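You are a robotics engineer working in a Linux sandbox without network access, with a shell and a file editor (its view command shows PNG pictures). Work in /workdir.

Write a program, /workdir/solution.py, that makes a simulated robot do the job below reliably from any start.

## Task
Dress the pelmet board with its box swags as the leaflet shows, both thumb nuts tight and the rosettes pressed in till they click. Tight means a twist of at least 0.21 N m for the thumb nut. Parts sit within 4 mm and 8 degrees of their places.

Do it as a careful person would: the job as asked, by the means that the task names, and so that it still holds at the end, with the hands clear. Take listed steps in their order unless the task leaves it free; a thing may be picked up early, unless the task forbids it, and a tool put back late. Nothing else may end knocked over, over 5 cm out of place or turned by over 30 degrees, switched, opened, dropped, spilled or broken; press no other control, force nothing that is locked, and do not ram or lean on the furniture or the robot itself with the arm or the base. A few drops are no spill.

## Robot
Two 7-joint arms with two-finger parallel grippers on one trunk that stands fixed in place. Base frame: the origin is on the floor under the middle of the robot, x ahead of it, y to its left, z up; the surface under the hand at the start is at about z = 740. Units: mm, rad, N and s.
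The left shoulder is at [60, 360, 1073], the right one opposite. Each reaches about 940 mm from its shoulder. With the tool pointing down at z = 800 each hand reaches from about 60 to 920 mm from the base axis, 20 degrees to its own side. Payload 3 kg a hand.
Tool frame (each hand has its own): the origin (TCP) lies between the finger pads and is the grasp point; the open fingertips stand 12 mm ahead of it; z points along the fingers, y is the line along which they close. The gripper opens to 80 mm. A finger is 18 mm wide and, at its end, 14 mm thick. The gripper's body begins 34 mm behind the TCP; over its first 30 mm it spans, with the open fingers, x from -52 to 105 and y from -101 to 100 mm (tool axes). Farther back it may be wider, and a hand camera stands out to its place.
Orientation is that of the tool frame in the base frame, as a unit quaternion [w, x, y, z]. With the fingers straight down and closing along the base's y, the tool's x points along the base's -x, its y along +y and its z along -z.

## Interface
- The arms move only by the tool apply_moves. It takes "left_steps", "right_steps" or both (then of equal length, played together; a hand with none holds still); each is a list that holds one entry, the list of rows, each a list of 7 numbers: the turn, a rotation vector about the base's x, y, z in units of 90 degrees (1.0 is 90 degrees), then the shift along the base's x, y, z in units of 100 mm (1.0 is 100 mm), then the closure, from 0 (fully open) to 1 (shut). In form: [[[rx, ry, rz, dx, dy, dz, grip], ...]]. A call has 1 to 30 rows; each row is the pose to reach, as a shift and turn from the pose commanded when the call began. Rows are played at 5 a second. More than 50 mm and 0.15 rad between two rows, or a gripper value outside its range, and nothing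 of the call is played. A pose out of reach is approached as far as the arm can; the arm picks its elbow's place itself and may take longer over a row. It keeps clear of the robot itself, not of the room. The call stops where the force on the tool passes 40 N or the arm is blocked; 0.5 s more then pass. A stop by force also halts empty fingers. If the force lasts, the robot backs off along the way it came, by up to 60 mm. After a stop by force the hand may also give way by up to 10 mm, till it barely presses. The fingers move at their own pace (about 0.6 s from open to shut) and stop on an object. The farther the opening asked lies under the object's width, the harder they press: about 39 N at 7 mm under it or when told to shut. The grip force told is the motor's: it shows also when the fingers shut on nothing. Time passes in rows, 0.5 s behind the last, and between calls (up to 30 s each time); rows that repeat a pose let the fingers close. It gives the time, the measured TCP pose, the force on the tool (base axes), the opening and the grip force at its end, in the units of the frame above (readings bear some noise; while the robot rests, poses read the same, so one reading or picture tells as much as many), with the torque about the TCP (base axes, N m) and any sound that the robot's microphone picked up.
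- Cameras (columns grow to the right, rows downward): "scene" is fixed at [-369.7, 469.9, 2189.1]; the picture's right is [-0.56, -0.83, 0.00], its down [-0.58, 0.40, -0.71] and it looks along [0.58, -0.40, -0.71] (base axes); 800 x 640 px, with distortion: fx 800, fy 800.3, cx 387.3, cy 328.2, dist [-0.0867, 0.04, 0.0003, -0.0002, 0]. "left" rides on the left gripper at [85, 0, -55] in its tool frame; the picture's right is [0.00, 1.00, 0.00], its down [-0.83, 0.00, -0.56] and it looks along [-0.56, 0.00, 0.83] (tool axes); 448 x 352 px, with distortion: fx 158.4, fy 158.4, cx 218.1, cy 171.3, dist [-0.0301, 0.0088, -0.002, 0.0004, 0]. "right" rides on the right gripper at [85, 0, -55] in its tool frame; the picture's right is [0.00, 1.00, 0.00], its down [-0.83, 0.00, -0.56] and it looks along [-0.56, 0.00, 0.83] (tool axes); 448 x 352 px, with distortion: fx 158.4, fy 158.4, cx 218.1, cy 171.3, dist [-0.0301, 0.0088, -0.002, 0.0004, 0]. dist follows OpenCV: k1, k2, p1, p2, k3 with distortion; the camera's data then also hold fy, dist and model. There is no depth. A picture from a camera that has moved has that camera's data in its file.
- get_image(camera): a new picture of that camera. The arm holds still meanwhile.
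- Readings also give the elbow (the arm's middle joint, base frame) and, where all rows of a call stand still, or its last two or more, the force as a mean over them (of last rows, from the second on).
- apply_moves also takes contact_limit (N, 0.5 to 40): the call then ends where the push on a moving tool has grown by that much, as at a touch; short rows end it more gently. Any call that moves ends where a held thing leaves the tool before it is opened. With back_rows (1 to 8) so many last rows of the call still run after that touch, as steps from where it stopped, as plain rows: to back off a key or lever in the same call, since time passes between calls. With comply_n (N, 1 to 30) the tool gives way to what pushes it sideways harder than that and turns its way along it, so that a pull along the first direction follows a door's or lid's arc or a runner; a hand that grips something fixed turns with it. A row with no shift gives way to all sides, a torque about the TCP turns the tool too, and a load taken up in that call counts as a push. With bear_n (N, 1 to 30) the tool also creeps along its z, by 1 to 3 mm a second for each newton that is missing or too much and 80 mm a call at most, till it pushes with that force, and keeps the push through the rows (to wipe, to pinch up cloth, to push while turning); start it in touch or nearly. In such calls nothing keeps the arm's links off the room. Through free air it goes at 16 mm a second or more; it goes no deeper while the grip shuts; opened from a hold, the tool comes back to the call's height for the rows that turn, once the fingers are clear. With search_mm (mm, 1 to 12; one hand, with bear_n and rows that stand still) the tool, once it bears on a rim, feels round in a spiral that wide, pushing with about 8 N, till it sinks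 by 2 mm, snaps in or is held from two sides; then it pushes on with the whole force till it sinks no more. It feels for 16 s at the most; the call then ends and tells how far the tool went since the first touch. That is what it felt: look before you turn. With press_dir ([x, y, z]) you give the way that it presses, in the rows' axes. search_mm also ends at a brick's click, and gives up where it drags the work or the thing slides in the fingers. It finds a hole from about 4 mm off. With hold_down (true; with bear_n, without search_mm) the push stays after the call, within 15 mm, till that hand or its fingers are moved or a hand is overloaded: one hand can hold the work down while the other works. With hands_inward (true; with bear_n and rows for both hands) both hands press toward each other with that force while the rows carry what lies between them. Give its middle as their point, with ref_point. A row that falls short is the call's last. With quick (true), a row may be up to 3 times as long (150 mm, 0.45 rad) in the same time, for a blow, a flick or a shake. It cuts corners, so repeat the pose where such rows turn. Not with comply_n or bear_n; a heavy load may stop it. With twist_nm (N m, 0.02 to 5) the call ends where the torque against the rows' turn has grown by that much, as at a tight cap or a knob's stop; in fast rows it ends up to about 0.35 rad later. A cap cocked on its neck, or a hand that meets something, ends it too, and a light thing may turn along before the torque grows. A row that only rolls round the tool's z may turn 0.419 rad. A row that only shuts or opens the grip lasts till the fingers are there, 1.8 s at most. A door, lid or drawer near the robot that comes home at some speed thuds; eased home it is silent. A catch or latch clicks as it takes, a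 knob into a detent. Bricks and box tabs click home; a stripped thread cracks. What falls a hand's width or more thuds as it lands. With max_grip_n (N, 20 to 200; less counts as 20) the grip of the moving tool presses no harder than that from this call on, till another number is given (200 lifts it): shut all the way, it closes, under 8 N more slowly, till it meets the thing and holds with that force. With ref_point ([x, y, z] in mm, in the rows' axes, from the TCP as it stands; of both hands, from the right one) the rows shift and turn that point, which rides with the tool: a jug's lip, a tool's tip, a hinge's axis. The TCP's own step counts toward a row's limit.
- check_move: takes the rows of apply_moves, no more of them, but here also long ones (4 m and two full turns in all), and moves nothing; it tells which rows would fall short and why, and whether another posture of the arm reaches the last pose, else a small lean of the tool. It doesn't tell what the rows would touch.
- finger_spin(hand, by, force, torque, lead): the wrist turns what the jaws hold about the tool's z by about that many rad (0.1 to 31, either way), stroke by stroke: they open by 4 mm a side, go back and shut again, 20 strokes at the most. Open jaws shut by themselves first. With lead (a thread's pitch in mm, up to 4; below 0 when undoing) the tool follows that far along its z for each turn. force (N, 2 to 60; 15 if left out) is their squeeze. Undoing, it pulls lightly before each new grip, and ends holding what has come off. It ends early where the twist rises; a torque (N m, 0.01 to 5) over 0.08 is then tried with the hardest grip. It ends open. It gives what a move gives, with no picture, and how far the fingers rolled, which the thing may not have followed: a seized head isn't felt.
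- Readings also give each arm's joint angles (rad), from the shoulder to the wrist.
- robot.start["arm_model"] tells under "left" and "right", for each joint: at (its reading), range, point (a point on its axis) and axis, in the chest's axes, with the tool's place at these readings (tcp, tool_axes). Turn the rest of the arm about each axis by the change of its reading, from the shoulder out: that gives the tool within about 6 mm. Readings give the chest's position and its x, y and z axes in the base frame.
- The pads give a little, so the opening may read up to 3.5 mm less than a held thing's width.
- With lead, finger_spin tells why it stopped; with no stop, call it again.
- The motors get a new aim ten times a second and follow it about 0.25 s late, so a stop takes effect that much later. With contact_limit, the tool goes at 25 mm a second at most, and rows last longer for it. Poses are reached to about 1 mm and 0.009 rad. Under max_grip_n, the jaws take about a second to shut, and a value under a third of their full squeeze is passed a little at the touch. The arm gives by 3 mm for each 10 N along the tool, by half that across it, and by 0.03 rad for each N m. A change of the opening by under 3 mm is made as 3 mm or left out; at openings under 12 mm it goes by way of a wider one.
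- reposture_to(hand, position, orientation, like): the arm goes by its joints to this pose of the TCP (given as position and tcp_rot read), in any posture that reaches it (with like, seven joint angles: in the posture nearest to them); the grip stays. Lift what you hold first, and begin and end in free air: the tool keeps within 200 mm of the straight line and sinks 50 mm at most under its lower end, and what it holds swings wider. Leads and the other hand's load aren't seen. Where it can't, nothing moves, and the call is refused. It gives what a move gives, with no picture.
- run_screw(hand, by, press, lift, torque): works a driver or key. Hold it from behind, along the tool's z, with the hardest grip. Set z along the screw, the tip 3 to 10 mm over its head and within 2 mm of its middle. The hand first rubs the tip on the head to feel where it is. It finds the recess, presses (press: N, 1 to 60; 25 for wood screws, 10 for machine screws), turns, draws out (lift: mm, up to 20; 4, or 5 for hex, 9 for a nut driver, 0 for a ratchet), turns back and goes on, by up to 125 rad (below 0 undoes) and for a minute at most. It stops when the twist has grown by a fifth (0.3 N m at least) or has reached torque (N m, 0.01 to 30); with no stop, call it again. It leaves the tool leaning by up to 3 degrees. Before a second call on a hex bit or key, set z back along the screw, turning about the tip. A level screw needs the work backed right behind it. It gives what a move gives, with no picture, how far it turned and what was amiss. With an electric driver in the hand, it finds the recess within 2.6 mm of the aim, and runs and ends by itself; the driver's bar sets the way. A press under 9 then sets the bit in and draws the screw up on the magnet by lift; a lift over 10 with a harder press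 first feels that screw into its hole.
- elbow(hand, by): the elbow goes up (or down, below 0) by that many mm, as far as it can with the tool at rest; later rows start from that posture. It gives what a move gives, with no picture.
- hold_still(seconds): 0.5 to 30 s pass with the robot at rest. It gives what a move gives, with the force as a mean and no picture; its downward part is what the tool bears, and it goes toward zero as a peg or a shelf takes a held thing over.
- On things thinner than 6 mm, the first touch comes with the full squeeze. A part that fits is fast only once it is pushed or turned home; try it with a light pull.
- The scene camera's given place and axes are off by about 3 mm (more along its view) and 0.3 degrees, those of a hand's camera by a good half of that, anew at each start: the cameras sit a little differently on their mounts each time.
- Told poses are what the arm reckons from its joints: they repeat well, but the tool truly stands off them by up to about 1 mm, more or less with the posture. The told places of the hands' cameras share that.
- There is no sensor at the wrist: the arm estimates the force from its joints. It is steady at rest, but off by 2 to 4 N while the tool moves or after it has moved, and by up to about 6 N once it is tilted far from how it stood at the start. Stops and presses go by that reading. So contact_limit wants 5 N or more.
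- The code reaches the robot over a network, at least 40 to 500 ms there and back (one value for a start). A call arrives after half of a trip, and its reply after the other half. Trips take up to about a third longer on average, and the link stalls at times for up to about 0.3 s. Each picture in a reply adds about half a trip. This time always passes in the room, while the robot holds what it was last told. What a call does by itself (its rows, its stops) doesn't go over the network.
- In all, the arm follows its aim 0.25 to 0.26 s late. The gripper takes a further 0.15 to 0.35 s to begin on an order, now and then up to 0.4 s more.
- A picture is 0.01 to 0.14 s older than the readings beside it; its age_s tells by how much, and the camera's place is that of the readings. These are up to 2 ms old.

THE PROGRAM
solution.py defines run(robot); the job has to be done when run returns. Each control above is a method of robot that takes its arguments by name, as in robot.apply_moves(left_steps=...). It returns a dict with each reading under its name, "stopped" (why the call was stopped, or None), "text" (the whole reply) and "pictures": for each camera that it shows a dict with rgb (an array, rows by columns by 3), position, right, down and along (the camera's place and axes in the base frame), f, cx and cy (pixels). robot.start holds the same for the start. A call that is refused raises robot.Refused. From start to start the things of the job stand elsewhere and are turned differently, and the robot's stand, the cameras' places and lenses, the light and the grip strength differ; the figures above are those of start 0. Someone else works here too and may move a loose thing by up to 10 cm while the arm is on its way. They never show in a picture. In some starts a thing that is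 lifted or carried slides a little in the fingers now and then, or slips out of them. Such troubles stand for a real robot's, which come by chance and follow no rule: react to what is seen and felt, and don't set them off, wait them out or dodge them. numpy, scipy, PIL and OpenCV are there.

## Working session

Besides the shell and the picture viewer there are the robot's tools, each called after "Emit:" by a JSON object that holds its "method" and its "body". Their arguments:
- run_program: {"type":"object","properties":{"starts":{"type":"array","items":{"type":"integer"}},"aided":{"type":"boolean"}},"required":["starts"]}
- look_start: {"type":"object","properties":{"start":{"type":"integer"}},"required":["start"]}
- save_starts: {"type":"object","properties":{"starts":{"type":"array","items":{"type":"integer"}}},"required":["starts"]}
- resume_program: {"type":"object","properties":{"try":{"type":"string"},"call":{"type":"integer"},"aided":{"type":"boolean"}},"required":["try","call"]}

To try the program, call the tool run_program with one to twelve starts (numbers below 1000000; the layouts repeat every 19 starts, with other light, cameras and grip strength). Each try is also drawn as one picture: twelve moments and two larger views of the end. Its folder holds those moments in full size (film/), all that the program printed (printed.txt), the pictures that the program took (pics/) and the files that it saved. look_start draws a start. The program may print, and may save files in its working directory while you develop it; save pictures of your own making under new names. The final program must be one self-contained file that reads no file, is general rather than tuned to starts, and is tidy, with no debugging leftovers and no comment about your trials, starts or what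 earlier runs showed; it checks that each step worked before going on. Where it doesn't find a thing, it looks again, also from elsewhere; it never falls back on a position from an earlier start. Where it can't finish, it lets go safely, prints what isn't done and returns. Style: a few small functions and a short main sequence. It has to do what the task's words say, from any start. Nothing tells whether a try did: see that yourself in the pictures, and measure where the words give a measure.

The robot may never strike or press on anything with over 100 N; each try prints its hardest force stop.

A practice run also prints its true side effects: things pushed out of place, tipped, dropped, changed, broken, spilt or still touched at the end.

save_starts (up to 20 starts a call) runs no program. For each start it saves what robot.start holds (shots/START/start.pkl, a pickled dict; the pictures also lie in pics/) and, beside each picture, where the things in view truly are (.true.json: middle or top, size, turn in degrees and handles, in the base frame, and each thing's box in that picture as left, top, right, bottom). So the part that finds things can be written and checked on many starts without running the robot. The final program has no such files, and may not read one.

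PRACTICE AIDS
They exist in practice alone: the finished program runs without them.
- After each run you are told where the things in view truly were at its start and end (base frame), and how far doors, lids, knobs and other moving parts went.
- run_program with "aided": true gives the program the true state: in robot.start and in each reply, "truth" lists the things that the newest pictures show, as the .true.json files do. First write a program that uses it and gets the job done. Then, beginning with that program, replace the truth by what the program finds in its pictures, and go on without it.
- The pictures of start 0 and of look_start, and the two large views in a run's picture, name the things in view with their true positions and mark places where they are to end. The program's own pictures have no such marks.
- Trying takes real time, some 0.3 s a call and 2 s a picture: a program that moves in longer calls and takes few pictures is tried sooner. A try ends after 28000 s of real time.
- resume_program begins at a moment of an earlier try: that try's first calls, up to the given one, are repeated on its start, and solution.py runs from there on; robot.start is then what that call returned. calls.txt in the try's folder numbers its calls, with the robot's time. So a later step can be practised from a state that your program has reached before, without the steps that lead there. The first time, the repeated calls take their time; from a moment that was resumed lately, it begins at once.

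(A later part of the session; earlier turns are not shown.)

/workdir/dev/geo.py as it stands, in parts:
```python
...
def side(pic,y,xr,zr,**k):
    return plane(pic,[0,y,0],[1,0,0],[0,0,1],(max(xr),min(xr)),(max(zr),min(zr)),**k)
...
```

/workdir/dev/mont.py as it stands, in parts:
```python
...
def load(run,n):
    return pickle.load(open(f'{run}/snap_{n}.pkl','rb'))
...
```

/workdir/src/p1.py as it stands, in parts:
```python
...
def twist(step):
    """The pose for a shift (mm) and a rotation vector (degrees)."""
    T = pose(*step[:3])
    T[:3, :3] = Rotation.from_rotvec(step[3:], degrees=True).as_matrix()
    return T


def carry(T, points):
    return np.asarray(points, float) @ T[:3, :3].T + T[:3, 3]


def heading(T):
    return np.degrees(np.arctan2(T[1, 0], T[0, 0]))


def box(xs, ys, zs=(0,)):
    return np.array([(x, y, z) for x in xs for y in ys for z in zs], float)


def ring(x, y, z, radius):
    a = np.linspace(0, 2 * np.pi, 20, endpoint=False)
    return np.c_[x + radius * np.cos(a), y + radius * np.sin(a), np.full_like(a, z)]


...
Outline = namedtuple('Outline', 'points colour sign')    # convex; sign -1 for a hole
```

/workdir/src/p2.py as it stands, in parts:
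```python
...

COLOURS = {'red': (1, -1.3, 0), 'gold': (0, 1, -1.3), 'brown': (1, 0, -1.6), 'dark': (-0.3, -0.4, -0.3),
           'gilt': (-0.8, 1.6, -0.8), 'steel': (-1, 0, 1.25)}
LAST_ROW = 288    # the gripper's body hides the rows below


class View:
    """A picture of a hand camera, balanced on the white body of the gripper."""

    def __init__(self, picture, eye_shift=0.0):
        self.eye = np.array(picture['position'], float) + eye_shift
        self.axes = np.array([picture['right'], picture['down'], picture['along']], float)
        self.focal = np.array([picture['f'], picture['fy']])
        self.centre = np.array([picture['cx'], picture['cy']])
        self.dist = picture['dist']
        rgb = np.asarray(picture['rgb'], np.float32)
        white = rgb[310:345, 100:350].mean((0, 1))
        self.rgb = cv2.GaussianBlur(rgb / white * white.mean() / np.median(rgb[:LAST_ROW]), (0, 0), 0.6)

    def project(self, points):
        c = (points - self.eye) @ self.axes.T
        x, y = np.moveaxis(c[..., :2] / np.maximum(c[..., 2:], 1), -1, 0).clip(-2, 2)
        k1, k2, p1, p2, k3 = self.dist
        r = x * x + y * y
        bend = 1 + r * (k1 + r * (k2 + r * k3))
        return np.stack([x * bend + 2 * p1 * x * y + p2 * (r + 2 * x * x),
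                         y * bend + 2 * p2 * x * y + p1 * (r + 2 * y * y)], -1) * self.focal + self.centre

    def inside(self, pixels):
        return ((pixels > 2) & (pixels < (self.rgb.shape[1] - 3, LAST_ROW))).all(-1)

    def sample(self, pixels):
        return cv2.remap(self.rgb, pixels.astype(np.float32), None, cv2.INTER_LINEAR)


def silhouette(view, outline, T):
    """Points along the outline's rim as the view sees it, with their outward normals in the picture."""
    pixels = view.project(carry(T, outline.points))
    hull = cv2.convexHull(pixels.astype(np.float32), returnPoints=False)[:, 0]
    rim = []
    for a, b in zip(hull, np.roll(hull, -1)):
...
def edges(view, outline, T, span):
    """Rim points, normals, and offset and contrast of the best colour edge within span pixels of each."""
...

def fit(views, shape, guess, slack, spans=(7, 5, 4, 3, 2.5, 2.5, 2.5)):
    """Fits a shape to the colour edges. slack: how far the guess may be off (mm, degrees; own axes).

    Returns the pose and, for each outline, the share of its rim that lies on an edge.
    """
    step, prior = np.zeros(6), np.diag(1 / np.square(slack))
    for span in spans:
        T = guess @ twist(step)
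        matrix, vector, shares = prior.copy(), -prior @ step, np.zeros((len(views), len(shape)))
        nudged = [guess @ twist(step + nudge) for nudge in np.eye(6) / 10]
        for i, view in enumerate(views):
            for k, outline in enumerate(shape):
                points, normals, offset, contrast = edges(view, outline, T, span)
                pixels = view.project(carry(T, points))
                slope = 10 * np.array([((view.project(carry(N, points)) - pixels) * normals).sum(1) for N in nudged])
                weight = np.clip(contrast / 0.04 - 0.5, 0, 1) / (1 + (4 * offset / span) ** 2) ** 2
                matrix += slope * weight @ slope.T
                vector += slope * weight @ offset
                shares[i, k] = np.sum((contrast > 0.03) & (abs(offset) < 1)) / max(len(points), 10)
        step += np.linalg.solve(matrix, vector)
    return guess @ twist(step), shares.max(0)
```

```bash
cd /workdir
cat > src/p1b.py <<'EOF'
Kind = namedtuple('Kind', 'name shape rest')             # rest: height of its origin where it is stored


def plate_shape(length, depth, pitch):
    """The plate that a swag, tail or bell hangs by; the origin is on top, between the holes."""
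    top = box((11.2 - depth, 11.2), (-length / 2, length / 2))
    return [Outline(top, 'red', 1)] + [Outline(ring(0, side * pitch / 2, 0, 4.1), 'red', -1) for side in SIDES]


def peg_shape(ys):
    levels = (0, 3.8), (7.3, 3.8), (9.5, 2.6)
    return [Outline(np.vstack([ring(0, y, z, r) for z, r in levels]), 'brown', 1) for y in ys]


def strip_shape(stud=0):
    """The origin is on top, between the round holes; studs may stand out of these."""
    bores = [np.vstack([ring(0, side * STUD_Y, 0, 4.6), ring(0, side * STUD_Y, stud, 3.7)]) for side in SIDES]
    sockets = [box((-4.2, 4.2), (-4.2, 4.2)) + (SOCKET_X, side * SOCKET_Y, 0) for side in SIDES]
    return [Outline(box((-39, 13), (-236.3, 236.3)), 'red', 1)] + [Outline(hole, 'red', -1) for hole in bores + sockets]


def rosette_shape(squash=1.0):
    """Arm, disc and button; the origin is on the arm, over its peg. A grip may squash it along y."""
    def upright(*rings):
        return np.vstack([ring(0, -8.2, x, r)[:, [2, 0, 1]] for x, r in rings]) * (1, squash, 1)
    return [Outline(box((-45, 7.4), (-6.9 * squash, 6.9 * squash)), 'gilt', 1),
            Outline(upright((-46.6, 20.5), (-51.6, 20.5)), 'gold', 1),
            Outline(upright((-55.4, 6.4), (-57.7, 3.8)), 'red', 1)]


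# The board's frame has its origin on the ledge, in the middle of the row of pegs.
SIDES = 1, -1
LEDGE_Z = 924.6                      # above the floor
PEG_YS = [side * y for y in (18, 82, 146, 184, 220) for side in SIDES]
SWAG_Y, TAIL_Y = 114, 202
STUD_X, STUD_Y = 27.3, 110
SOCKET_X, SOCKET_Y = -24.8, 202.2    # the square holes, in the strip's frame
PLATE_SEAT, STRIP_SEAT = 11, 22.3    # heights of their tops over the ledge
NUT_SEAT, ROSETTE_SEAT = 15, 4       # heights of their tops over the strip

SWAG = Kind('swag', plate_shape(104.4, 34, 64), -44.3)
TAIL = Kind('tail', plate_shape(64.4, 50, 36), -8.3)
BELL = Kind('bell', plate_shape(58, 48.4, 36), -8.3)
STRIP = Kind('cover strip', strip_shape(), -164)
NUT = Kind('thumb nut', [Outline(np.vstack([ring(0, 0, 0, 14.7), ring(0, 0, -9, 14.7)]), 'gold', 1),
                         Outline(ring(0, 0, 0, 3.8), 'gold', -1)], -171)
ROSETTE = Kind('rosette', rosette_shape(), -102.3)

PAD_RIM = np.array([(6.2, 51, 12.5), (6.0, 40.2, 12.2), (2.4, 37, 7.0), (-0.5, 37, 2.9),
                    (-6.2, 39.6, -5.4), (-6.3, 47.9, -5.6), (-1.0, 55.6, 2.1)])
OPEN_PADS = [Outline(PAD_RIM * (1, side, 1), 'dark', 1) for side in SIDES]    # in the tool's frame
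EOF
python3 - <<'EOF'
s=open('/workdir/src/p2.py').read()
s=s.replace("""COLOURS = {'red': (1, -1.3, 0), 'gold': (0, 1, -1.3), 'brown': (1, 0, -1.6), 'dark': (-0.3, -0.4, -0.3),
           'gilt': (-0.8, 1.6, -0.8), 'steel': (-1, 0, 1.25)}
""","""# Mixes of red, green and blue that bring a colour out, and the range of tint that tells it from the rest.
COLOURS = {'red': (1, -1.3, 0), 'gold': (0, 1, -1.3), 'gilt': (-0.8, 1.6, -0.8), 'brown': (1, 0, -1.6),
           'dark': (-0.3, -0.4, -0.3)}
TINTS = {'red': (0.05, 0.25), 'gold': (0, 0.12), 'gilt': (0.01, 0.06), 'brown': (-0.15, 0.1)}
""")
s=s.replace("""        return cv2.remap(self.rgb, pixels.astype(np.float32), None, cv2.INTER_LINEAR)
""","""        return cv2.remap(self.rgb, pixels.astype(np.float32), None, cv2.INTER_LINEAR)

    def tint(self, points, colour):
        \"\"\"How much a grid of points shows a colour, from 0 to 1, whatever the brightness.\"\"\"
        pixels = self.project(points)
        rgb = self.sample(pixels)
        return np.interp(rgb @ COLOURS[colour] / (rgb.sum(-1) + 0.1), TINTS[colour], (0, 1)) * self.inside(pixels)
""")
a=s.index('def fit(')
s=s[:a]+'''def fit(view, shape, guess, slack):
    """Fits a shape to the colour edges; slack is how far the guess may be off (mm, degrees, own axes).

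    Returns the pose and, for each outline, the share of its rim that lies on an edge.
    """
    step, prior = np.zeros(6), np.diag(1 / np.square(slack))
    for span in (7, 7, 5, 4, 3, 2.5, 2.5, 2.5):
        T = guess @ twist(step)
        nudged = [guess @ twist(step + nudge) for nudge in np.eye(6) / 10]
        matrix, vector, shares = prior.copy(), -prior @ step, []
        for outline in shape:
            points, normals, offset, contrast = edges(view, outline, T, span)
            pixels = view.project(carry(T, points))
            slope = 10 * np.array([((view.project(carry(N, points)) - pixels) * normals).sum(1) for N in nudged])
            weight = np.clip(contrast / 0.04 - 0.5, 0, 1) / (1 + (4 * offset / span) ** 2) ** 2
            matrix += slope * weight @ slope.T
            vector += slope * weight @ offset
            shares.append(np.sum((contrast > 0.03) & (abs(offset) < 1)) / max(len(points), 10))
        step += np.linalg.solve(matrix, vector)
    return Fit(guess @ twist(step), np.array(shares))
'''
s=s.replace("LAST_ROW = 288    # the gripper's body hides the rows below\n","LAST_ROW = 288    # the gripper's body hides the rows below\n\nFit = namedtuple('Fit', 'pose shares')\n")
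open('/workdir/src/p2.py','w').write(s)
EOF
cat > src/p2b.py <<'EOF'


def stencil(shape, yaw, half, cell):
    """A plan of the shape that is positive just inside its rims and negative just outside."""
    plan = np.zeros((2 * half + 1, 2 * half + 1), np.uint8)
    for outline in shape:
        corners = np.int32(16 * (carry(pose(yaw=yaw), outline.points)[:, 1::-1] / cell + half))
        cv2.fillConvexPoly(plan, cv2.convexHull(corners), 255 * (outline.sign > 0), cv2.LINE_AA, 4)
    return np.float32(plan) - cv2.GaussianBlur(np.float32(plan), (0, 0), 2.5)


def search(view, shape, frame, xs, ys, yaws, cell=2.0):
    """Fits of a shape that lies level in an area of the frame's plane, the best first."""
    half = int(max(norm(outline.points[:, :2], axis=1).max() for outline in shape) / cell) + 8
    axes = [np.arange(min(ends) - half * cell, max(ends) + half * cell, cell) for ends in (xs, ys)]
    grid = np.stack(np.meshgrid(*axes, [0.0], indexing='ij'), -1)[:, :, 0]
    tint = np.float32(view.tint(carry(frame, grid), shape[0].colour))
    scores = np.array([cv2.matchTemplate(tint, stencil(shape, yaw, half, cell), cv2.TM_CCORR) for yaw in yaws])
    grid, best, fits = grid[half:-half, half:-half], scores.max(0), []
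    for _ in range(5):
        i, k = np.unravel_index(best.argmax(), best.shape)
        guess = frame @ pose(*grid[i, k], yaw=yaws[scores[:, i, k].argmax()])
        found = fit(view, shape, guess, LYING)
        if all(distance(found.pose, other.pose) > 20 for other in fits):
            fits.append(found)
        best[norm(grid - grid[i, k], axis=-1) < 22] = -np.inf
    return sorted(fits, key=lambda found: -found.shares.mean())
EOF
python3 - <<'EOF'
s=open('/workdir/src/p1.py').read()
s=s.replace('''def heading(T):
    return np.degrees(np.arctan2(T[1, 0], T[0, 0]))
''','''def gap(start, goal):
    """The shift and the turn (degrees) from one pose to another, in base axes."""
    turn = Rotation.from_matrix(goal[:3, :3] @ start[:3, :3].T).as_rotvec(degrees=True)
    return goal[:3, 3] - start[:3, 3], turn


def distance(start, goal):
    return norm(goal[:3, 3] - start[:3, 3])


def raised(T, height):
    return pose(z=height) @ T


def heading(T):
    return np.degrees(np.arctan2(T[1, 0], T[0, 0]))
''')
open('/workdir/src/p1.py','w').write(s)
s=open('/workdir/src/p2.py').read()
s=s.replace("Fit = namedtuple('Fit', 'pose shares')\n","""# How far a guess may be off: x, y, z in mm, then about x, y, z in degrees.
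LYING = 4, 4, 1, 0.05, 0.05, 3
FIXED = 2, 2, 1, 0.05, 0.05, 0.1
SHIFTED = 3, 3, 3, 0.01, 0.01, 0.01

Fit = namedtuple('Fit', 'pose shares')
""")
open('/workdir/src/p2.py','w').write(s)
EOF
cat > src/p3.py <<'EOF'


# ---------------------------------------------------------------- arms

DOWN = np.diag([-1.0, 1.0, -1.0, 1.0])    # fingers down, closing along y, the camera nearest the robot
SAFE_Z = LEDGE_Z + 110                    # from here up, hand and load clear everything on the bench
EASY_REACH = 700


class Trouble(Exception):
    """A step did not work."""


class Arm:
    """One arm with its gripper and camera."""

    def __init__(self, robot, name):
        self.robot, self.name, self.side = robot, name, 1 if name == 'left' else -1
        start = robot.start
        self.shoulder = start['chest position'] + np.dot(start['arm_model'][name]['point'][0], start['chest axes'])
        self.closure = 0.0
        self.eye_errors = []
        self.sounds = ''
        self.read(start)

    def read(self, reply):
        self.reply, self.opening = reply, reply[self.name + '_opening']
        self.tool = pose(*reply[self.name + '_position'])
        self.tool[:3, :3] = Rotation.from_quat(np.roll(reply[self.name + '_tcp_rot'], -1)).as_matrix()
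        self.sounds += str(reply.get('heard') or '')

    def call(self, control, **arguments):
        self.read(getattr(self.robot, control)(**arguments))
        return self.reply.get('stopped')

    def stretch(self, goal):
        """How far the wrist has to be from the shoulder for this pose of the tool."""
        wrist = goal[:3, 3] - 207 * goal[:3, 2] - self.shoulder
        along = wrist @ goal[:3, 2]
        return np.hypot(norm(wrist - along * goal[:3, 2]) - 88, along)

    def view(self):
        """The picture of the last reply. The open pads in it show how the camera really sits."""
        picture = self.reply['pictures'][self.name]
        if self.opening > 79.5:
            pads = fit(View(picture), OPEN_PADS, self.tool @ pose(*self.eye_error()), SHIFTED)
            if pads.shares.min() > 0.55:
                self.eye_errors.append((inv(self.tool) @ pads.pose)[:3, 3])
        return View(picture, -self.tool[:3, :3] @ self.eye_error())

    def eye_error(self):
        return np.median(self.eye_errors, axis=0) if self.eye_errors else np.zeros(3)

    def look(self):
        self.call('get_image', camera=self.name)
        return self.view()

    def shift(self, shift=(0, 0, 0), turn=(0, 0, 0), rows=1, **options):
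        """One straight move from the commanded pose; returns why it was stopped, if it was."""
        whole = np.r_[np.divide(turn, 90), np.divide(shift, 100)]
        path = [(whole * min(row / rows, 1)).tolist() + [self.closure] for row in range(1, rows + 2)]
        return self.call('apply_moves', **{self.name + '_steps': [path]}, **options)

    def move(self, goal, stride=40, **options):
        shift, turn = gap(self.tool, goal)
        rows = int(max(norm(shift) / stride, norm(turn) / 7)) + 1
        legs = rows // 29 + 1
        for _ in range(legs):
            if self.shift(shift / legs, turn / legs, rows // legs + (legs > 1), **options):
                raise Trouble(f'the {self.name} hand met something')
        if distance(self.tool, goal) > 6:
            raise Trouble(f'the {self.name} hand cannot reach')

    def creep(self, goal):
        """A slow move close to things, which ends at a touch."""
        self.move(goal, stride=5, contact_limit=10)

    def settle(self, goal, lever=30):
        """Takes out the last half millimetre, also for points a lever's length from the fingers."""
        for _ in range(10):
            shift, turn = gap(self.tool, goal)
            if norm(shift[:2]) + lever * abs(np.radians(turn[2])) < 0.45:
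                return
            self.shift(shift / 2, turn / 2)

    def sink(self, depth, force=7):
        """Goes down till it touches."""
        return self.shift((0, 0, -depth), rows=min(round(depth), 29), contact_limit=force)

    def travel(self, goal):
        """Goes up, across and down. A half turn goes the way that keeps the camera on the arm's own side."""
        self.rise()
        over = raised(goal, max(SAFE_Z - goal[2, 3], 0))
        if norm(gap(self.tool, over)[1]) > 135:
            self.move(self.tool @ pose(yaw=self.side * (90 if self.camera_is_near() else -90)))
        self.move(over)
        if goal[2, 3] < SAFE_Z:
            self.move(goal, stride=30)

    def camera_is_near(self):
        return self.tool[:2, 0] @ (self.tool[:2, 3] - self.shoulder[:2]) < 0

    def rise(self):
        if self.tool[2, 3] < SAFE_Z - 5:
            self.move(raised(self.tool, SAFE_Z - self.tool[2, 3]))

    def park(self):
        goal = pose(*self.shoulder + (340, 200 * self.side, 110)) @ DOWN
        if distance(self.tool, goal) > 10:
            self.travel(goal)

    def open(self, opening=80):
        closure = max(1 - opening / 80, 0.0)
        if closure != self.closure:
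            self.closure = closure
            self.shift()
EOF
cat > src/p4.py <<'EOF'


# ---------------------------------------------------------------- the bench

TRIES = 4
FRONT_X = -124        # the strip is gripped with its holes this far before the pegs
NUT_ROW_X = -195      # nuts that lie in its way wait this far before the pegs
TABLE_LOOKOUTS = (-130, 0), (-130, 110), (-130, -110), (-60, 0)


def rack_lookouts(*sides):
    return [(x, side * y) for x, y in ((-60, 400), (-130, 330), (-40, 520)) for side in sides]


class Bench:
    """Both arms, the board's pose and the search for parts."""

    def __init__(self, robot):
        self.arms = [Arm(robot, 'right'), Arm(robot, 'left')]
        self.board = None
        self.hand = None    # the part that is held

    def local(self, T):
        return (inv(self.board) @ T)[:3, 3]

    def choose(self, grips, *places):
        """The first of the (arm, grip) pairs that reaches all places easily. The other arm makes way."""
        arm, grip = min(grips, key=lambda pair: max(EASY_REACH, *(pair[0].stretch(T @ pair[1]) for T in places)))
        for other in self.arms:
            if other is not arm:
                other.park()
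        return arm, grip

    def look_from(self, place):
        nearest_first = sorted(self.arms, key=lambda arm: arm.stretch(place @ DOWN))
        arm, _ = self.choose([(arm, DOWN) for arm in nearest_first], place)
        arm.open()
        arm.travel(place @ DOWN)
        return arm.look()

    def first_views(self):
        yield from [arm.view() for arm in self.arms]
        for yaw in (0, -45, 45, -90, 90):
            yield self.look_from(pose(yaw=yaw) @ pose(520, 0, SAFE_Z + 140))

    def find_board(self):
        """Finds the long red strip from afar, then the row of pegs behind it."""
        level = pose(z=LEDGE_Z + STRIP.rest)
        for view in self.first_views():
            strip = search(view, STRIP.shape[:1], level, (-200, 900), (-900, 900), np.arange(-90, 90, 3), cell=5)[0]
            if strip.shares[0] < 0.7:
                continue
            near = raised(strip.pose, LEDGE_Z - strip.pose[2, 3])
            if near[:2, 0] @ near[:2, 3] < 0:
                near = near @ pose(-26, yaw=180)
            for x in (30, -30):
                view = self.look_from(near @ pose(x, 0, 130))
                pegs = search(view, peg_shape(PEG_YS), near, (-40, 260), (-160, 160), np.arange(-30, 31))[0]
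                if pegs.shares.mean() > 0.7:
                    self.board = pegs.pose
                    return
        raise Trouble('the board is not to be seen')

    def find(self, kind, lookouts, count=1):
        """Poses of the stored parts of a kind; looks from one place after another till it sees enough."""
        for x, y in lookouts:
            view = self.look_from(self.board @ pose(x, y, 150 if abs(y) > 250 else 110))
            ys = (y - 300, y + 300) if abs(y) < 250 else (np.sign(y) * 250, np.sign(y) * 700)
            yaws = [0] if kind is NUT else np.arange(-40, 41, 2 if kind is STRIP else 5)
            fits = search(view, kind.shape, raised(self.board, kind.rest), (-300, 150), ys, yaws)
            found = [part.pose for part in fits if is_a(kind, view, part)]
            if len(found) >= count:
                return found[:count]
        raise Trouble(f'no {kind.name} is to be seen')


def is_a(kind, view, part):
    """Whether a fit is good, and better than one of the part that looks much the same."""
    if kind is TAIL or kind is BELL:
        rival = fit(view, (BELL if kind is TAIL else TAIL).shape, part.pose, LYING)
        if rival.shares[0] > part.shares[0]:
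            return False
    return part.shares[0] > 0.5 and (kind is NUT or kind is STRIP or part.shares[1:].mean() > 0.45)


def home_in(arm, kind, part, stand):
    """Looks at a part from close by (stand: the tool's pose in its frame) till it is seen to lie still."""
    arm.travel(part @ stand)
    for _ in range(TRIES):
        view = arm.look()
        close = fit(view, kind.shape, part, LYING)
        if not is_a(kind, view, close):
            break
        if distance(close.pose, part) < 4:
            return close.pose
        part = close.pose
        arm.creep(part @ stand)
    raise Trouble(f'the {kind.name} is not where it was')


class Load:
    """A part in the fingers, with the way back to where it was taken."""

    def __init__(self, arm, kind, part, width, way_out):
        arm.open(0)
        self.arm, self.kind, self.width, self.way_out = arm, kind, width, way_out
        self.origin, self.held = part, inv(arm.tool) @ part
        self.held[1, 3] += centring(self.held, kind)

    def pose(self):
        return self.arm.tool @ self.held

    def goal(self, place):
        return place @ inv(self.held)
EOF
```

```text
(no output)
```

```bash
cd /workdir && python3 - <<'EOF'
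s=open('/workdir/src/p4.py').read()
s=s[:s.index('def home_in(')]
s=s.replace("        self.hand = None    # the part that is held\n","")
s=s.replace("FRONT_X = -124  ","FRONT_X = -125  ")
s+='''def home_in(arm, kind, part, stand):
    """Looks at a part from close by (stand: the tool's pose in its frame) till it is seen to lie still."""
    arm.travel(part @ stand)
    for _ in range(TRIES):
        view = arm.look()
        close = fit(view, kind.shape, part, LYING)
        if not is_a(kind, view, close):
            break
        if distance(close.pose, part) < 4:
            return close.pose
        part = close.pose
        arm.creep(part @ stand)
    raise Trouble(f'the {kind.name} is not where it was')


def check_placed(arm, kind, seat):
    """Rises from a part that it has let go, and sees whether that sits in its place."""
    arm.move(raised(arm.tool, 45), stride=15)
    placed = fit(arm.look(), kind.shape, seat, SEATED)
    if placed.shares[0] < 0.4 or distance(placed.pose, seat) > 3:
        raise Trouble(f'the {kind.name} does not sit in its place')


class Load:
    """A part in the fingers. If it is still held when the with block ends, it is put back."""

    def __init__(self, arm, kind, part, grip, way_out=(0, 0, 0)):
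        self.arm, self.kind, self.shapes = arm, kind, [kind.shape]
        self.origin, self.way_out, self.held = part, part @ pose(*way_out), inv(grip)
        self.width = np.ptp(carry(self.held, kind.shape[0].points)[:, 1])
        self.holding = False

    def __enter__(self):
        arm, grasp = self.arm, self.goal(self.origin)
        arm.open(self.width + 16)
        if self.kind is ROSETTE:
            arm.creep(raised(grasp, 6))
            arm.sink(12, force=5)
            self.shapes.append(rosette_shape(0.6))
        else:
            arm.creep(grasp)
        self.held[::2, 3] = (inv(arm.tool) @ self.origin)[::2, 3]
        arm.open(0)
        if not self.in_fingers():
            self.release()
            raise Trouble(f'the fingers missed the {self.kind.name}')
        self.holding = True
        arm.shift((0, 0, 18), rows=4)
        arm.move(raised(self.goal(self.way_out), 25), stride=20)
        return self

    def __exit__(self, *_):
        if self.holding and self.in_fingers():
            self.arm.travel(raised(self.goal(self.way_out), 25))
            self.set_down(self.origin)

    def in_fingers(self):
        return max(self.width - 8, 4) < self.arm.opening < self.width + 2

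    def goal(self, place):
        """The tool's pose that brings the part to a place."""
        return place @ inv(self.held)

    def release(self):
        self.holding = False
        self.arm.open(self.width + 9)

    def set_down(self, place):
        self.arm.move(raised(self.goal(place), 16), stride=10, contact_limit=10)
        self.arm.sink(20)
        self.release()
        self.arm.move(raised(self.arm.tool, 30), stride=15)

    def measure(self, view):
        """Sees how the part lies in the fingers now."""
        tool, fits = self.arm.tool, []
        shapes = [[o._replace(points=carry(self.held, o.points)) for o in shape] for shape in self.shapes]
        for x, z, pitch in SLIDES if self.in_fingers() else ():
            fits += [fit(view, shape, tool @ pose(x, 0, z, pitch=pitch), HELD) for shape in shapes]
            best = max(fits, key=lambda found: found.shares.sum())
            if best.shares[0] > 0.5 and best.shares[1:].max() > 0.5:
                self.held = inv(tool) @ best.pose @ self.held
                return
        raise Trouble(f'the {self.kind.name} is no longer as it was gripped')

    def height_over(self, seat, span):
        """Of the higher one of two points a span to either side of the origin."""
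        return carry(inv(seat) @ self.arm.tool @ self.held, box([0], (-span, span)))[:, 2].max()

    def put_on(self, seat, locate, stand_off, engage, span=0):
        """Measures part and seat from a stand-off and lowers the part, which engages that far over its seat."""
        arm = self.arm
        arm.travel(self.goal(seat @ pose(*stand_off)))
        for _ in range(TRIES):
            view = arm.look()
            self.measure(view)
            seat = locate(view)
            arm.move(raised(self.goal(seat), engage + 8), stride=10, contact_limit=10)
            arm.move(raised(self.goal(seat), engage + 3), stride=3)
            arm.settle(raised(self.goal(seat), engage + 3), 4 + 1.5 * span)
            if self.lower(seat, engage, span):
                return seat
            arm.move(raised(self.goal(seat), engage + 12), stride=5)
            arm.move(self.goal(seat @ pose(*stand_off)), stride=15)
        raise Trouble(f'the {self.kind.name} does not go on')

    def lower(self, seat, engage, span):
        """A long way down is checked after the first few millimetres too. Returns whether it went on."""
        for level in (engage - 7, -3) if engage > 15 else (-3,):
            self.arm.sink(self.height_over(seat, 0) - level)
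            if span:
                self.measure(self.arm.look())
            if self.height_over(seat, span) > max(level, 0) + 3:
                return False
        return True


# ---------------------------------------------------------------- the steps

def plate_grips(bench, kind):
    """Across the plate's depth, beside the stud that stands behind a swag; or leaning, for a long reach."""
    middle = kind.shape[0].points[:, 0].mean()
    aside = 24 if kind is SWAG else 0
    grips = [(arm, pose(middle, aside * arm.side, 5, yaw=-90 * arm.side) @ DOWN) for arm in bench.arms]
    if kind is BELL:
        grips += [(arm, pose(middle + 4, 0, 6, yaw=180, pitch=-25) @ DOWN) for arm in bench.arms]
    return grips


def hang(bench, kind, y, lookouts):
    """Takes a swag, tail or bell off its rack and hangs it on the two pegs around y."""
    def locate(view):
        pegs = fit(view, peg_shape([peg for peg in PEG_YS if abs(peg - y) < 40]), bench.board, FIXED)
        return (pegs.pose if pegs.shares.max() > 0.6 else bench.board) @ pose(0, y, PLATE_SEAT)

    part, = bench.find(kind, lookouts)
    seat = bench.board @ pose(0, y, PLATE_SEAT)
    arm, grip = bench.choose(plate_grips(bench, kind), part, seat)
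    part = home_in(arm, kind, part, raised(grip, 45))
    with Load(arm, kind, part, grip, way_out=(-6 if kind is SWAG else -55, 0, 0)) as load:
        seat = load.put_on(seat, locate, stand_off=(-42, 0, 26), engage=11, span=18)
        load.release()
    check_placed(arm, kind, seat)


def grip_nut(bench, nut, *places):
    """Comes close to a nut, and picks the grip whose fingers find bare table beside it."""
    def clutter(yaw):
        prints = box(np.arange(-12, 13, 3), np.r_[-40:-20:3, 22:42:3], [-5])
        return np.mean(view.tint(carry(nut @ pose(yaw=yaw), prints)[None], 'brown') ** 3) + abs(yaw) / 2000

    arm, grip = bench.choose([(arm, pose(z=2.3) @ DOWN) for arm in bench.arms], nut, *places)
    nut = home_in(arm, NUT, nut, raised(grip, 45))
    view = arm.view()
    nut = bench.board @ pose(*bench.local(nut), yaw=min(range(-45, 46, 15), key=clutter))
    arm.move(nut @ raised(grip, 45))
    return Load(arm, NUT, nut, grip)


def clear_nuts(bench, strip_y):
    """Moves the nuts out of the way of the strip, and of the hand that draws and grips it."""
    for _ in range(TRIES):
        nuts = bench.find(NUT, TABLE_LOOKOUTS, 2)
        spots = [bench.local(nut) for nut in nuts]
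        blocking = [i for i, (x, y, _) in enumerate(spots) if x > NUT_ROW_X + 12 or abs(y - strip_y) < 100]
        if not blocking:
            return
        here, other = spots[blocking[0]], spots[1 - blocking[0]]
        free = [np.array([NUT_ROW_X, strip_y + y, NUT.rest]) for y in (125, -125, 190, -190)]
        spot = min(free, key=lambda spot: norm(spot - here) + 1000 * (norm(spot - other) < 60))
        place = bench.board @ pose(*spot)
        with grip_nut(bench, nuts[blocking[0]], place) as load:
            load.arm.move(raised(load.goal(place), 25), stride=25)
            load.set_down(place)
    raise Trouble('the nuts stay in the way of the strip')


def draw_forward(bench, strip):
    """Hooks the open fingers behind the strip and draws it along its battens."""
    arm, hook = bench.choose([(arm, pose(13, 0, 9.4, pitch=-35) @ DOWN) for arm in bench.arms], strip)
    arm.open()
    strip = home_in(arm, STRIP, strip, pose(-60, 0, 110) @ hook)
    arm.move(strip @ pose(-25, 0, 20) @ hook, stride=20)
    arm.creep(strip @ pose(3, 0, 12) @ hook)
    arm.creep(strip @ pose(9) @ hook)
    end = bench.board @ pose(FRONT_X, bench.local(strip)[1], STRIP.rest)
    try:
        arm.move(end @ pose(4) @ hook, stride=4, contact_limit=20)
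    finally:
        arm.move(arm.tool @ inv(hook) @ pose(3, 0, 20) @ hook, stride=10)
        arm.move(end @ pose(-10, 0, 50) @ hook)


def free_strip(bench):
    """Brings the strip so far from the board that the hand can grip it under the hung parts."""
    for _ in range(TRIES):
        strip, = bench.find(STRIP, TABLE_LOOKOUTS)
        clear_nuts(bench, bench.local(strip)[1])
        if bench.local(strip)[0] < FRONT_X + 3 and abs(heading(inv(bench.board) @ strip)) < 2.5:
            return strip
        draw_forward(bench, strip)
    raise Trouble('the strip does not come forward')


def strip_grip(bench):
    """Across the strip, off its middle so that the hand passes beside the bell."""
    grips = [(arm, pose(-13, 60 * arm.side, 3.4, yaw=-90 * arm.side) @ DOWN) for arm in bench.arms]
    return bench.choose(grips, bench.board @ pose(STUD_X, 0, STRIP_SEAT))


def survey(bench):
    """Finds the board, and measures it as the hand that will lay the strip on its studs sees it."""
    bench.find_board()
    arm, grip = strip_grip(bench)
    arm.travel(bench.board @ pose(-10, 0, 70) @ grip)
    pegs = fit(arm.look(), peg_shape(PEG_YS), bench.board, FIXED[:5] + (0.5,))
    if np.sum(pegs.shares > 0.7) < 4:
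        raise Trouble('the pegs are not to be seen')
    bench.board = pegs.pose


def lay_strip(bench):
    strip = free_strip(bench)
    seat = bench.board @ pose(STUD_X, 0, STRIP_SEAT)
    arm, grip = strip_grip(bench)
    strip = home_in(arm, STRIP, strip, pose(-12, 0, 40) @ grip)
    with Load(arm, STRIP, strip, grip, way_out=(-15, 0, 0)) as load:
        load.put_on(seat, lambda view: seat, stand_off=(-20, 0, 42), engage=26, span=STUD_Y)
        load.release()
    check_placed(arm, STRIP, seat)


def see_strip(bench, view):
    """The pose of the strip on its studs."""
    strip = fit(view, strip_shape(stud=13.5), bench.board @ pose(STUD_X, 0, STRIP_SEAT), FIXED[:5] + (0.3,))
    if strip.shares[0] < 0.4:
        raise Trouble('the strip is not to be seen on the board')
    return strip.pose


def tighten(arm, seat):
    """Spins the nut down, stroke by stroke, till the wrist feels it tight."""
    for _ in range(6):
        stopped = arm.call('finger_spin', hand=arm.name, by=31, lead=THREAD_LEAD, torque=TIGHT, force=15)
        arm.closure = 1 - arm.opening / 80
        if stopped:
            return 'torque' in stopped
        arm.move(pose(*seat[:2, 3], arm.tool[2, 3], yaw=heading(arm.tool) + 180) @ DOWN)
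    return False


def fit_nut(bench, side):
    start = pose(0, side * STUD_Y, NUT_SEAT + THREAD_RUN)
    seat = bench.board @ pose(STUD_X, 0, STRIP_SEAT) @ start
    nut, = bench.find(NUT, TABLE_LOOKOUTS)
    with grip_nut(bench, nut, seat) as load:
        seat = load.put_on(seat, lambda view: see_strip(bench, view) @ start, stand_off=(0, 0, 28), engage=6)
        load.holding = False
    tight = tighten(load.arm, seat)
    check_placed(load.arm, NUT, raised(seat, -THREAD_RUN))
    if not tight:
        raise Trouble('the thumb nut does not get tight')


def press_home(arm):
    """Presses down by small steps till it clicks, then eases off. Returns whether it clicked."""
    free, depth = arm.reply[arm.name + '_force'][2], 0.0
    while 'snap' not in arm.sounds and depth < 16 and arm.reply[arm.name + '_force'][2] - free < 30:
        depth += 1.2
        if arm.shift((0, 0, -1.2)):
            break
    arm.shift((0, 0, depth), rows=3)
    return 'snap' in arm.sounds


def fit_rosette(bench, side):
    socket = pose(SOCKET_X, side * SOCKET_Y, ROSETTE_SEAT)
    seat = bench.board @ pose(STUD_X, 0, STRIP_SEAT) @ socket
    part, = bench.find(ROSETTE, rack_lookouts(-1, 1))
    grips = [(arm, pose(1.8, 0, -2.8, pitch=lean) @ pose(z=12) @ DOWN) for lean in (0, -6) for arm in bench.arms]
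    arm, grip = bench.choose(grips, part, seat)
    part = home_in(arm, ROSETTE, part, raised(grip, 50))
    with Load(arm, ROSETTE, part, grip) as load:
        arm.sounds = ''
        seat = load.put_on(seat, lambda view: see_strip(bench, view) @ socket, stand_off=(-10, -30 * side, 40), engage=10)
        clicked = press_home(arm)
        load.release()
    check_placed(arm, ROSETTE, seat)
    if not clicked:
        raise Trouble('the rosette does not click in')


def attempt(step, bench, *arguments):
    """Does a step, and begins it anew where it goes wrong."""
    for tries_left in reversed(range(TRIES)):
        try:
            return step(bench, *arguments)
        except Trouble as trouble:
            print(f'{trouble}; {tries_left} more tries')
            if not tries_left:
                raise


STEPS = [('finding the board', survey),
         ('drawing the strip forward', free_strip),
         ('the left swag', hang, SWAG, SWAG_Y, rack_lookouts(1) + rack_lookouts(-1)),
         ('the right swag', hang, SWAG, -SWAG_Y, rack_lookouts(-1) + rack_lookouts(1)),
         ('the bell', hang, BELL, 0, rack_lookouts(1, -1)),
         ('the left tail', hang, TAIL, TAIL_Y, rack_lookouts(1)),
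         ('the right tail', hang, TAIL, -TAIL_Y, rack_lookouts(-1)),
         ('the cover strip', lay_strip),
         ('the right thumb nut', fit_nut, -1),
         ('the left thumb nut', fit_nut, 1),
         ('the left rosette', fit_rosette, 1),
         ('the right rosette', fit_rosette, -1)]


def run(robot):
    bench = Bench(robot)
    for number, (_, step, *arguments) in enumerate(STEPS):
        try:
            attempt(step, bench, *arguments)
        except (Trouble, robot.Refused) as trouble:
            print(f'Gave up: {trouble}. Not done:', ', '.join(name for name, *_ in STEPS[number:]))
            break
    for arm in bench.arms:
        arm.park()
'''
s=s.replace("TABLE_LOOKOUTS =","""THREAD_LEAD, THREAD_RUN = 1.25, 7.3
TIGHT = 0.4           # N m
SLIDES = (0, 0, 0), (0, 0, 6), (0, 0, -6), (5, 0, 0), (-5, 0, 0), (0, 5, 0), (0, 0, 12), (0, 0, -12)
TABLE_LOOKOUTS =""",1)
open('/workdir/src/p4.py','w').write(s)
s=open('/workdir/src/p2.py').read()
s=s.replace("SHIFTED = 3, 3, 3, 0.01, 0.01, 0.01\n","SHIFTED = 3, 3, 3, 0.01, 0.01, 0.01\nSEATED = 1, 1, 3, 0.5, 0.5, 1\nHELD = 2, 0.4, 1, 0.5, 2, 0.7\n")
open('/workdir/src/p2.py','w').write(s)
EOF
cat > dev/log.py <<'EOF'


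# ================= development logging (not part of the final program) =================
import pickle, sys
np.set_printoptions(suppress=True, precision=2, linewidth=200)
_S = {'n': 0, 'bench': None, 'calls': 0, 'truth': {}}
def _six(T): return np.r_[T[:3, 3], Rotation.from_matrix(T[:3, :3]).as_rotvec(degrees=True)]
def _loc(T):
    b = _S['bench']
    return _six(T if b is None or b.board is None else inv(b.board) @ T)
_call, _view, _fit, _attempt, _binit, _search = Arm.call, Arm.view, fit, attempt, Bench.__init__, search
def _Bench(self, robot):
    _binit(self, robot); _S['bench'] = self
Bench.__init__ = _Bench
def call(self, control, **a):
    r = _call(self, control, **a); _S['calls'] += 1
    l = self.reply; who = sys._getframe(2).f_code.co_name
    if r or l.get('heard') or control == 'finger_spin' or who in ('sink', 'open', 'press_home'):
        print(f"  c{_S['calls']} t{l['clock']:.0f} {self.name[0]} {who}/{control[:6]}", _loc(self.tool @ DOWN), 'F', l[self.name + '_force'], 'o', self.opening, l.get('heard') or '', (r or '')[:110], l.get('fingers rolled') or '')
    for t in l.get('truth', []):
        old = _S['truth'].setdefault(t['name'], [])
        c = np.r_[t['centre'], t['yaw'], t['tilt']]
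        if not any(norm(o[:3] - c[:3]) < 1.5 and abs(o[4] - c[4]) < 1.5 for o in old):
            old.append(c)
            if _S['calls'] > 1: print('      TRUTH', t['name'], c, 'tool', self.tool[:3, 3])
    return r
Arm.call = call
def view(self):
    v = _view(self); _S['n'] += 1; v.n = _S['n']
    pickle.dump(dict(pic=self.reply['pictures'][self.name], tool=self.tool, err=self.eye_error(), hand=self.name, opening=self.opening, board=_S['bench'].board, truth=self.reply.get('truth')), open(f'v{v.n:03d}.pkl', 'wb'))
    return v
Arm.view = view
def fit(view, shape, guess, slack):
    f = _fit(view, shape, guess, slack); who = sys._getframe(1).f_code.co_name
    if who == '<listcomp>': who = 'measure'
    if who not in ('search', 'view', 'is_a'):
        print(f"  c{_S['calls']} v{view.n} {who}", 'at', _loc(f.pose) if who != 'measure' else '', 'moved', _six(inv(guess) @ f.pose), f.shares)
        pickle.dump((shape, guess, slack, f.pose), open(f'f{view.n:03d}_{who}.pkl', 'wb'), ) if False else None
        _S.setdefault('fits', []).append((view.n, who, [tuple(o) for o in shape], guess, slack, f.pose)); pickle.dump(_S['fits'], open('fits.pkl', 'wb'))
    return f
def search(view, shape, *a, **k):
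    r = _search(view, shape, *a, **k)
    print(f"  c{_S['calls']} v{view.n} search", ' | '.join(f'{_loc(f.pose)[[0, 1, 5]].round(1)} {f.shares.round(1)}' for f in r[:3]))
    return r
def attempt(step, bench, *a):
    print('==', step.__name__, [getattr(x, 'name', x) for x in a[:2]], 'call', _S['calls'])
    r = _attempt(step, bench, *a)
    if step is survey: print('   board', _six(bench.board), 'eye', [arm.eye_error() for arm in bench.arms])
    return r
EOF
cat > dev/build.sh <<'EOF'
#!/bin/sh
cd /workdir; cat src/p1.py src/p1b.py src/p2.py src/p2b.py src/p3.py src/p4.py > solution.py
for f in "$@"; do cat dev/$f.py >> solution.py; done
python3 -c "import ast;ast.parse(open('/workdir/solution.py').read())" && wc -l solution.py
EOF
chmod +x dev/build.sh; dev/build.sh log; python3 -c "import solution"
```

```text
826 solution.py
```

Emit:
{"method": "run_program", "body": {"starts": [0,15], "aided": true}}

```text
start 0: the program crashed; ended at 5 s after 3 calls; force stops 0; side effects: none; picture: runs/030_start0/film.png
truly, at the start (base frame, mm): sample swag middle [587.0, 235.0, 815.0], turned -90.0 degrees; sample swag middle [587.0, -535.0, 815.0], turned -90.0 degrees; pleated tail middle [733.0, 160.0, 832.0], turned -90.0 degrees; pleated tail middle [733.0, -460.0, 832.0], turned -90.0 degrees; fabric bell middle [732.0, 260.0, 858.0], turned -90.0 degrees; cover strip middle [647.0, -173.0, 756.0], turned -90.0 degrees; thumb nut middle [576.0, -149.0, 747.0], turned -62.0 degrees; gold rosette middle [760.0, -554.0, 814.0], turned -90.0 degrees; thumb nut middle [548.0, -91.0, 747.0], turned -84.0 degrees; gold rosette middle [760.0, -626.0, 814.0], turned -90.0 degrees
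truly, at the end (base frame, mm): sample swag middle [587.0, 235.0, 815.0], turned -90.0 degrees; sample swag middle [587.0, -535.0, 815.0], turned -90.0 degrees; pleated tail middle [733.0, 160.0, 832.0], turned -90.0 degrees; pleated tail middle [733.0, -460.0, 832.0], turned -90.0 degrees; fabric bell middle [732.0, 260.0, 858.0], turned -90.0 degrees; cover strip middle [647.0, -173.0, 756.0], turned -90.0 degrees; thumb nut middle [576.0, -149.0, 747.0], turned -62.0 degrees; gold rosette middle [760.0, -554.0, 814.0], turned -90.0 degrees; thumb nut middle [548.0, -91.0, 747.0], turned -84.0 degrees; gold rosette middle [760.0, -626.0, 814.0], turned -90.0 degrees; pelmet leaflet middle [1069.0, -150.0, 973.0], turned -90.0 degrees
== survey [] call 0
  c0 v1 search [ 657.9 -173.1    0.1] [1.] | [ 657.9 -195.     0. ] [0.9] | [ 657.8 -145.1    0.1] [0.9]
      TRUTH pelmet leaflet [1069. -150.  973.  -90.    0.] tool [ 687.7 -173.2 1054.8]
Traceback (most recent call last):
  File "solution.py", line 772, in run
    attempt(step, bench, *arguments)
    ~~~~~~~^^^^^^^^^^^^^^^^^^^^^^^^^
  File "solution.py", line 824, in attempt
    r = _attempt(step, bench, *a)
  File "solution.py", line 747, in attempt
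    return step(bench, *arguments)
  File "solution.py", line 663, in survey
    bench.find_board()
    ~~~~~~~~~~~~~~~~^^
  File "solution.py", line 422, in find_board
    view = self.look_from(near @ pose(x, 0, 130))
  File "solution.py", line 404, in look_from
    return arm.look()
           ~~~~~~~~^^
  File "solution.py", line 302, in look
    self.call('get_image', camera=self.name)
    ~~~~~~~~~^^^^^^^^^^^^^^^^^^^^^^^^^^^^^^^
  File "solution.py", line 793, in call
    r = _call(self, control, **a); _S['calls'] += 1
  File "solution.py", line 280, in call
    self.read(getattr(self.robot, control)(**arguments))
    ~~~~~~~~~^^^^^^^^^^^^^^^^^^^^^^^^^^^^^^^^^^^^^^^^^^^
  File "solution.py", line 274, in read
    self.reply, self.opening = reply, reply[self.name + '_opening']
                                      ~~~~~^^^^^^^^^^^^^^^^^^^^^^^^
KeyError: 'right_opening'

start 15: the program crashed; ended at 8 s after 3 calls; force stops 0; side effects: none; picture: runs/030_start15/film.png
truly, at the start (base frame, mm): sample swag middle [581.0, -249.0, 815.0], turned -135.0 degrees; sample swag middle [37.0, -793.0, 815.0], turned -135.0 degrees; pleated tail middle [632.0, -405.0, 832.0], turned -135.0 degrees; pleated tail middle [193.0, -844.0, 832.0], turned -135.0 degrees; fabric bell middle [701.0, -334.0, 858.0], turned -135.0 degrees; cover strip middle [365.0, -569.0, 756.0], turned -137.0 degrees; thumb nut middle [324.0, -480.0, 747.0], turned -151.0 degrees; gold rosette middle [146.0, -930.0, 814.0], turned -135.0 degrees; thumb nut middle [244.0, -556.0, 747.0], turned -119.0 degrees; gold rosette middle [95.0, -980.0, 814.0], turned -135.0 degrees
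truly, at the end (base frame, mm): sample swag middle [581.0, -249.0, 815.0], turned -135.0 degrees; sample swag middle [37.0, -793.0, 815.0], turned -135.0 degrees; pleated tail middle [632.0, -405.0, 832.0], turned -135.0 degrees; pleated tail middle [193.0, -844.0, 832.0], turned -135.0 degrees; fabric bell middle [701.0, -334.0, 858.0], turned -135.0 degrees; cover strip middle [365.0, -569.0, 756.0], turned -137.0 degrees; thumb nut middle [324.0, -480.0, 747.0], turned -151.0 degrees; thumb nut middle [244.0, -556.0, 747.0], turned -119.0 degrees; gold rosette middle [95.0, -980.0, 814.0], turned -135.0 degrees; pelmet leaflet middle [650.0, -862.0, 973.0], turned -135.0 degrees
== survey [] call 0
  c0 v1 search [ 370.3 -579.8  -46.6] [1.] | [ 341.6 -607.   -46.6] [0.9] | [ 390.9 -560.7  -46.7] [0.9]
      TRUTH pelmet leaflet [ 650. -862.  973. -135.    0.] tool [ 390.9 -601.8 1054.3]
Traceback (most recent call last):
  File "solution.py", line 772, in run
    attempt(step, bench, *arguments)
    ~~~~~~~^^^^^^^^^^^^^^^^^^^^^^^^^
  File "solution.py", line 824, in attempt
    r = _attempt(step, bench, *a)
  File "solution.py", line 747, in attempt
    return step(bench, *arguments)
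  File "solution.py", line 663, in survey
    bench.find_board()
    ~~~~~~~~~~~~~~~~^^
  File "solution.py", line 422, in find_board
    view = self.look_from(near @ pose(x, 0, 130))
  File "solution.py", line 404, in look_from
    return arm.look()
           ~~~~~~~~^^
  File "solution.py", line 302, in look
    self.call('get_image', camera=self.name)
    ~~~~~~~~~^^^^^^^^^^^^^^^^^^^^^^^^^^^^^^^
  File "solution.py", line 793, in call
    r = _call(self, control, **a); _S['calls'] += 1
  File "solution.py", line 280, in call
    self.read(getattr(self.robot, control)(**arguments))
    ~~~~~~~~~^^^^^^^^^^^^^^^^^^^^^^^^^^^^^^^^^^^^^^^^^^^
  File "solution.py", line 274, in read
    self.reply, self.opening = reply, reply[self.name + '_opening']
                                      ~~~~~^^^^^^^^^^^^^^^^^^^^^^^^
KeyError: 'right_opening'
```

```bash
cd /workdir && python3 - <<'EOF'
s=open('/workdir/src/p3.py').read()
s=s.replace('''        self.read(start)

''','''        self.read(start)
        self.picture = start['pictures'][name]
        self.mount = inv(camera_pose(self.picture)) @ self.tool

''')
s=s.replace('''        """The picture of the last reply. The open pads in it show how the camera really sits."""
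        picture = self.reply['pictures'][self.name]
        if self.opening > 79.5:
            pads = fit(View(picture), OPEN_PADS''','''        """The last picture. The open pads in it show how the camera really sits."""
        if self.opening > 79.5:
            pads = fit(View(self.picture), OPEN_PADS''')
s=s.replace("return View(picture, -self","return View(self.picture, -self")
s=s.replace('''        self.call('get_image', camera=self.name)
''','''        self.picture = self.robot.get_image(camera=self.name)['pictures'][self.name]
        self.tool = camera_pose(self.picture) @ self.mount
''')
open('/workdir/src/p3.py','w').write(s)
s=open('/workdir/src/p2.py').read()
s=s.replace('''class View:''','''def camera_pose(picture):
    T = pose(*picture['position'])
    T[:3, :3] = Rotation.from_matrix(np.transpose([picture['right'], picture['down'], picture['along']])).as_matrix()
    return T


class View:''')
s=s.replace('''        self.eye = np.array(picture['position'], float) + eye_shift
        self.axes = np.array([picture['right'], picture['down'], picture['along']], float)
''','''        self.to_camera = inv(pose(*eye_shift) @ camera_pose(picture))
''').replace("eye_shift=0.0","eye_shift=(0, 0, 0)").replace("c = (points - self.eye) @ self.axes.T","c = carry(self.to_camera, points)")
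open('/workdir/src/p2.py','w').write(s)
s=open('/workdir/dev/log.py').read()
s=s.replace("pic=self.reply['pictures'][self.name]","pic=self.picture")
s=s.replace("""Arm.call = call
""","""Arm.call = call
def look(self):
    l = self.robot.get_image(camera=self.name); _S['calls'] += 1
    self.picture = l['pictures'][self.name]; old = self.tool
    self.tool = camera_pose(self.picture) @ self.mount
    if distance(old, self.tool) > 0.4: print('      drift', _six(inv(old) @ self.tool))
    self.truth = l.get('truth'); _truth(self, l)
    return self.view()
Arm.look = look
""").replace("""    for t in l.get('truth', []):""","""    return r
def _truth(self, l):
    for t in l.get('truth', []):""").replace("""'tool', self.tool[:3, 3])
    return r
""","""'tool', self.tool[:3, 3])
""").replace("truth=self.reply.get('truth')","truth=getattr(self, 'truth', None)").replace("_S['bench'] = self\n","_S['bench'] = self; _truth(self.arms[0], robot.start)\n")
s=s.replace("        pickle.dump((shape, guess, slack, f.pose), open(f'f{view.n:03d}_{who}.pkl', 'wb'), ) if False else None\n","")
open('/workdir/dev/log.py','w').write(s)
import pickle,numpy as np
p=pickle.load(open('/workdir/runs/029_start3/snap_R_tail.pkl','rb')); print({k:v for k,v in p.items() if k not in('rgb','state')})
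EOF
dev/build.sh log; wc -l src/*
```

```text
{'position': array([ 733. , -545.4, 1020.6]), 'right': array([-1.    , -0.003 , -0.0021]), 'down': array([-0.0037,  0.8259,  0.5639]), 'along': array([ 1.000e-04,  5.639e-01, -8.259e-01]), 'f': 158.4, 'cx': 218.1, 'cy': 171.3, 'fy': 158.4, 'dist': array([-0.0301,  0.0088, -0.002 ,  0.0004,  0.    ]), 'model': 'radial', 'age_s': 0.034}
841 solution.py
   64 src/p1.py
   51 src/p1b.py
  110 src/p2.py
   27 src/p2b.py
  118 src/p3.py
  414 src/p4.py
  784 total
```

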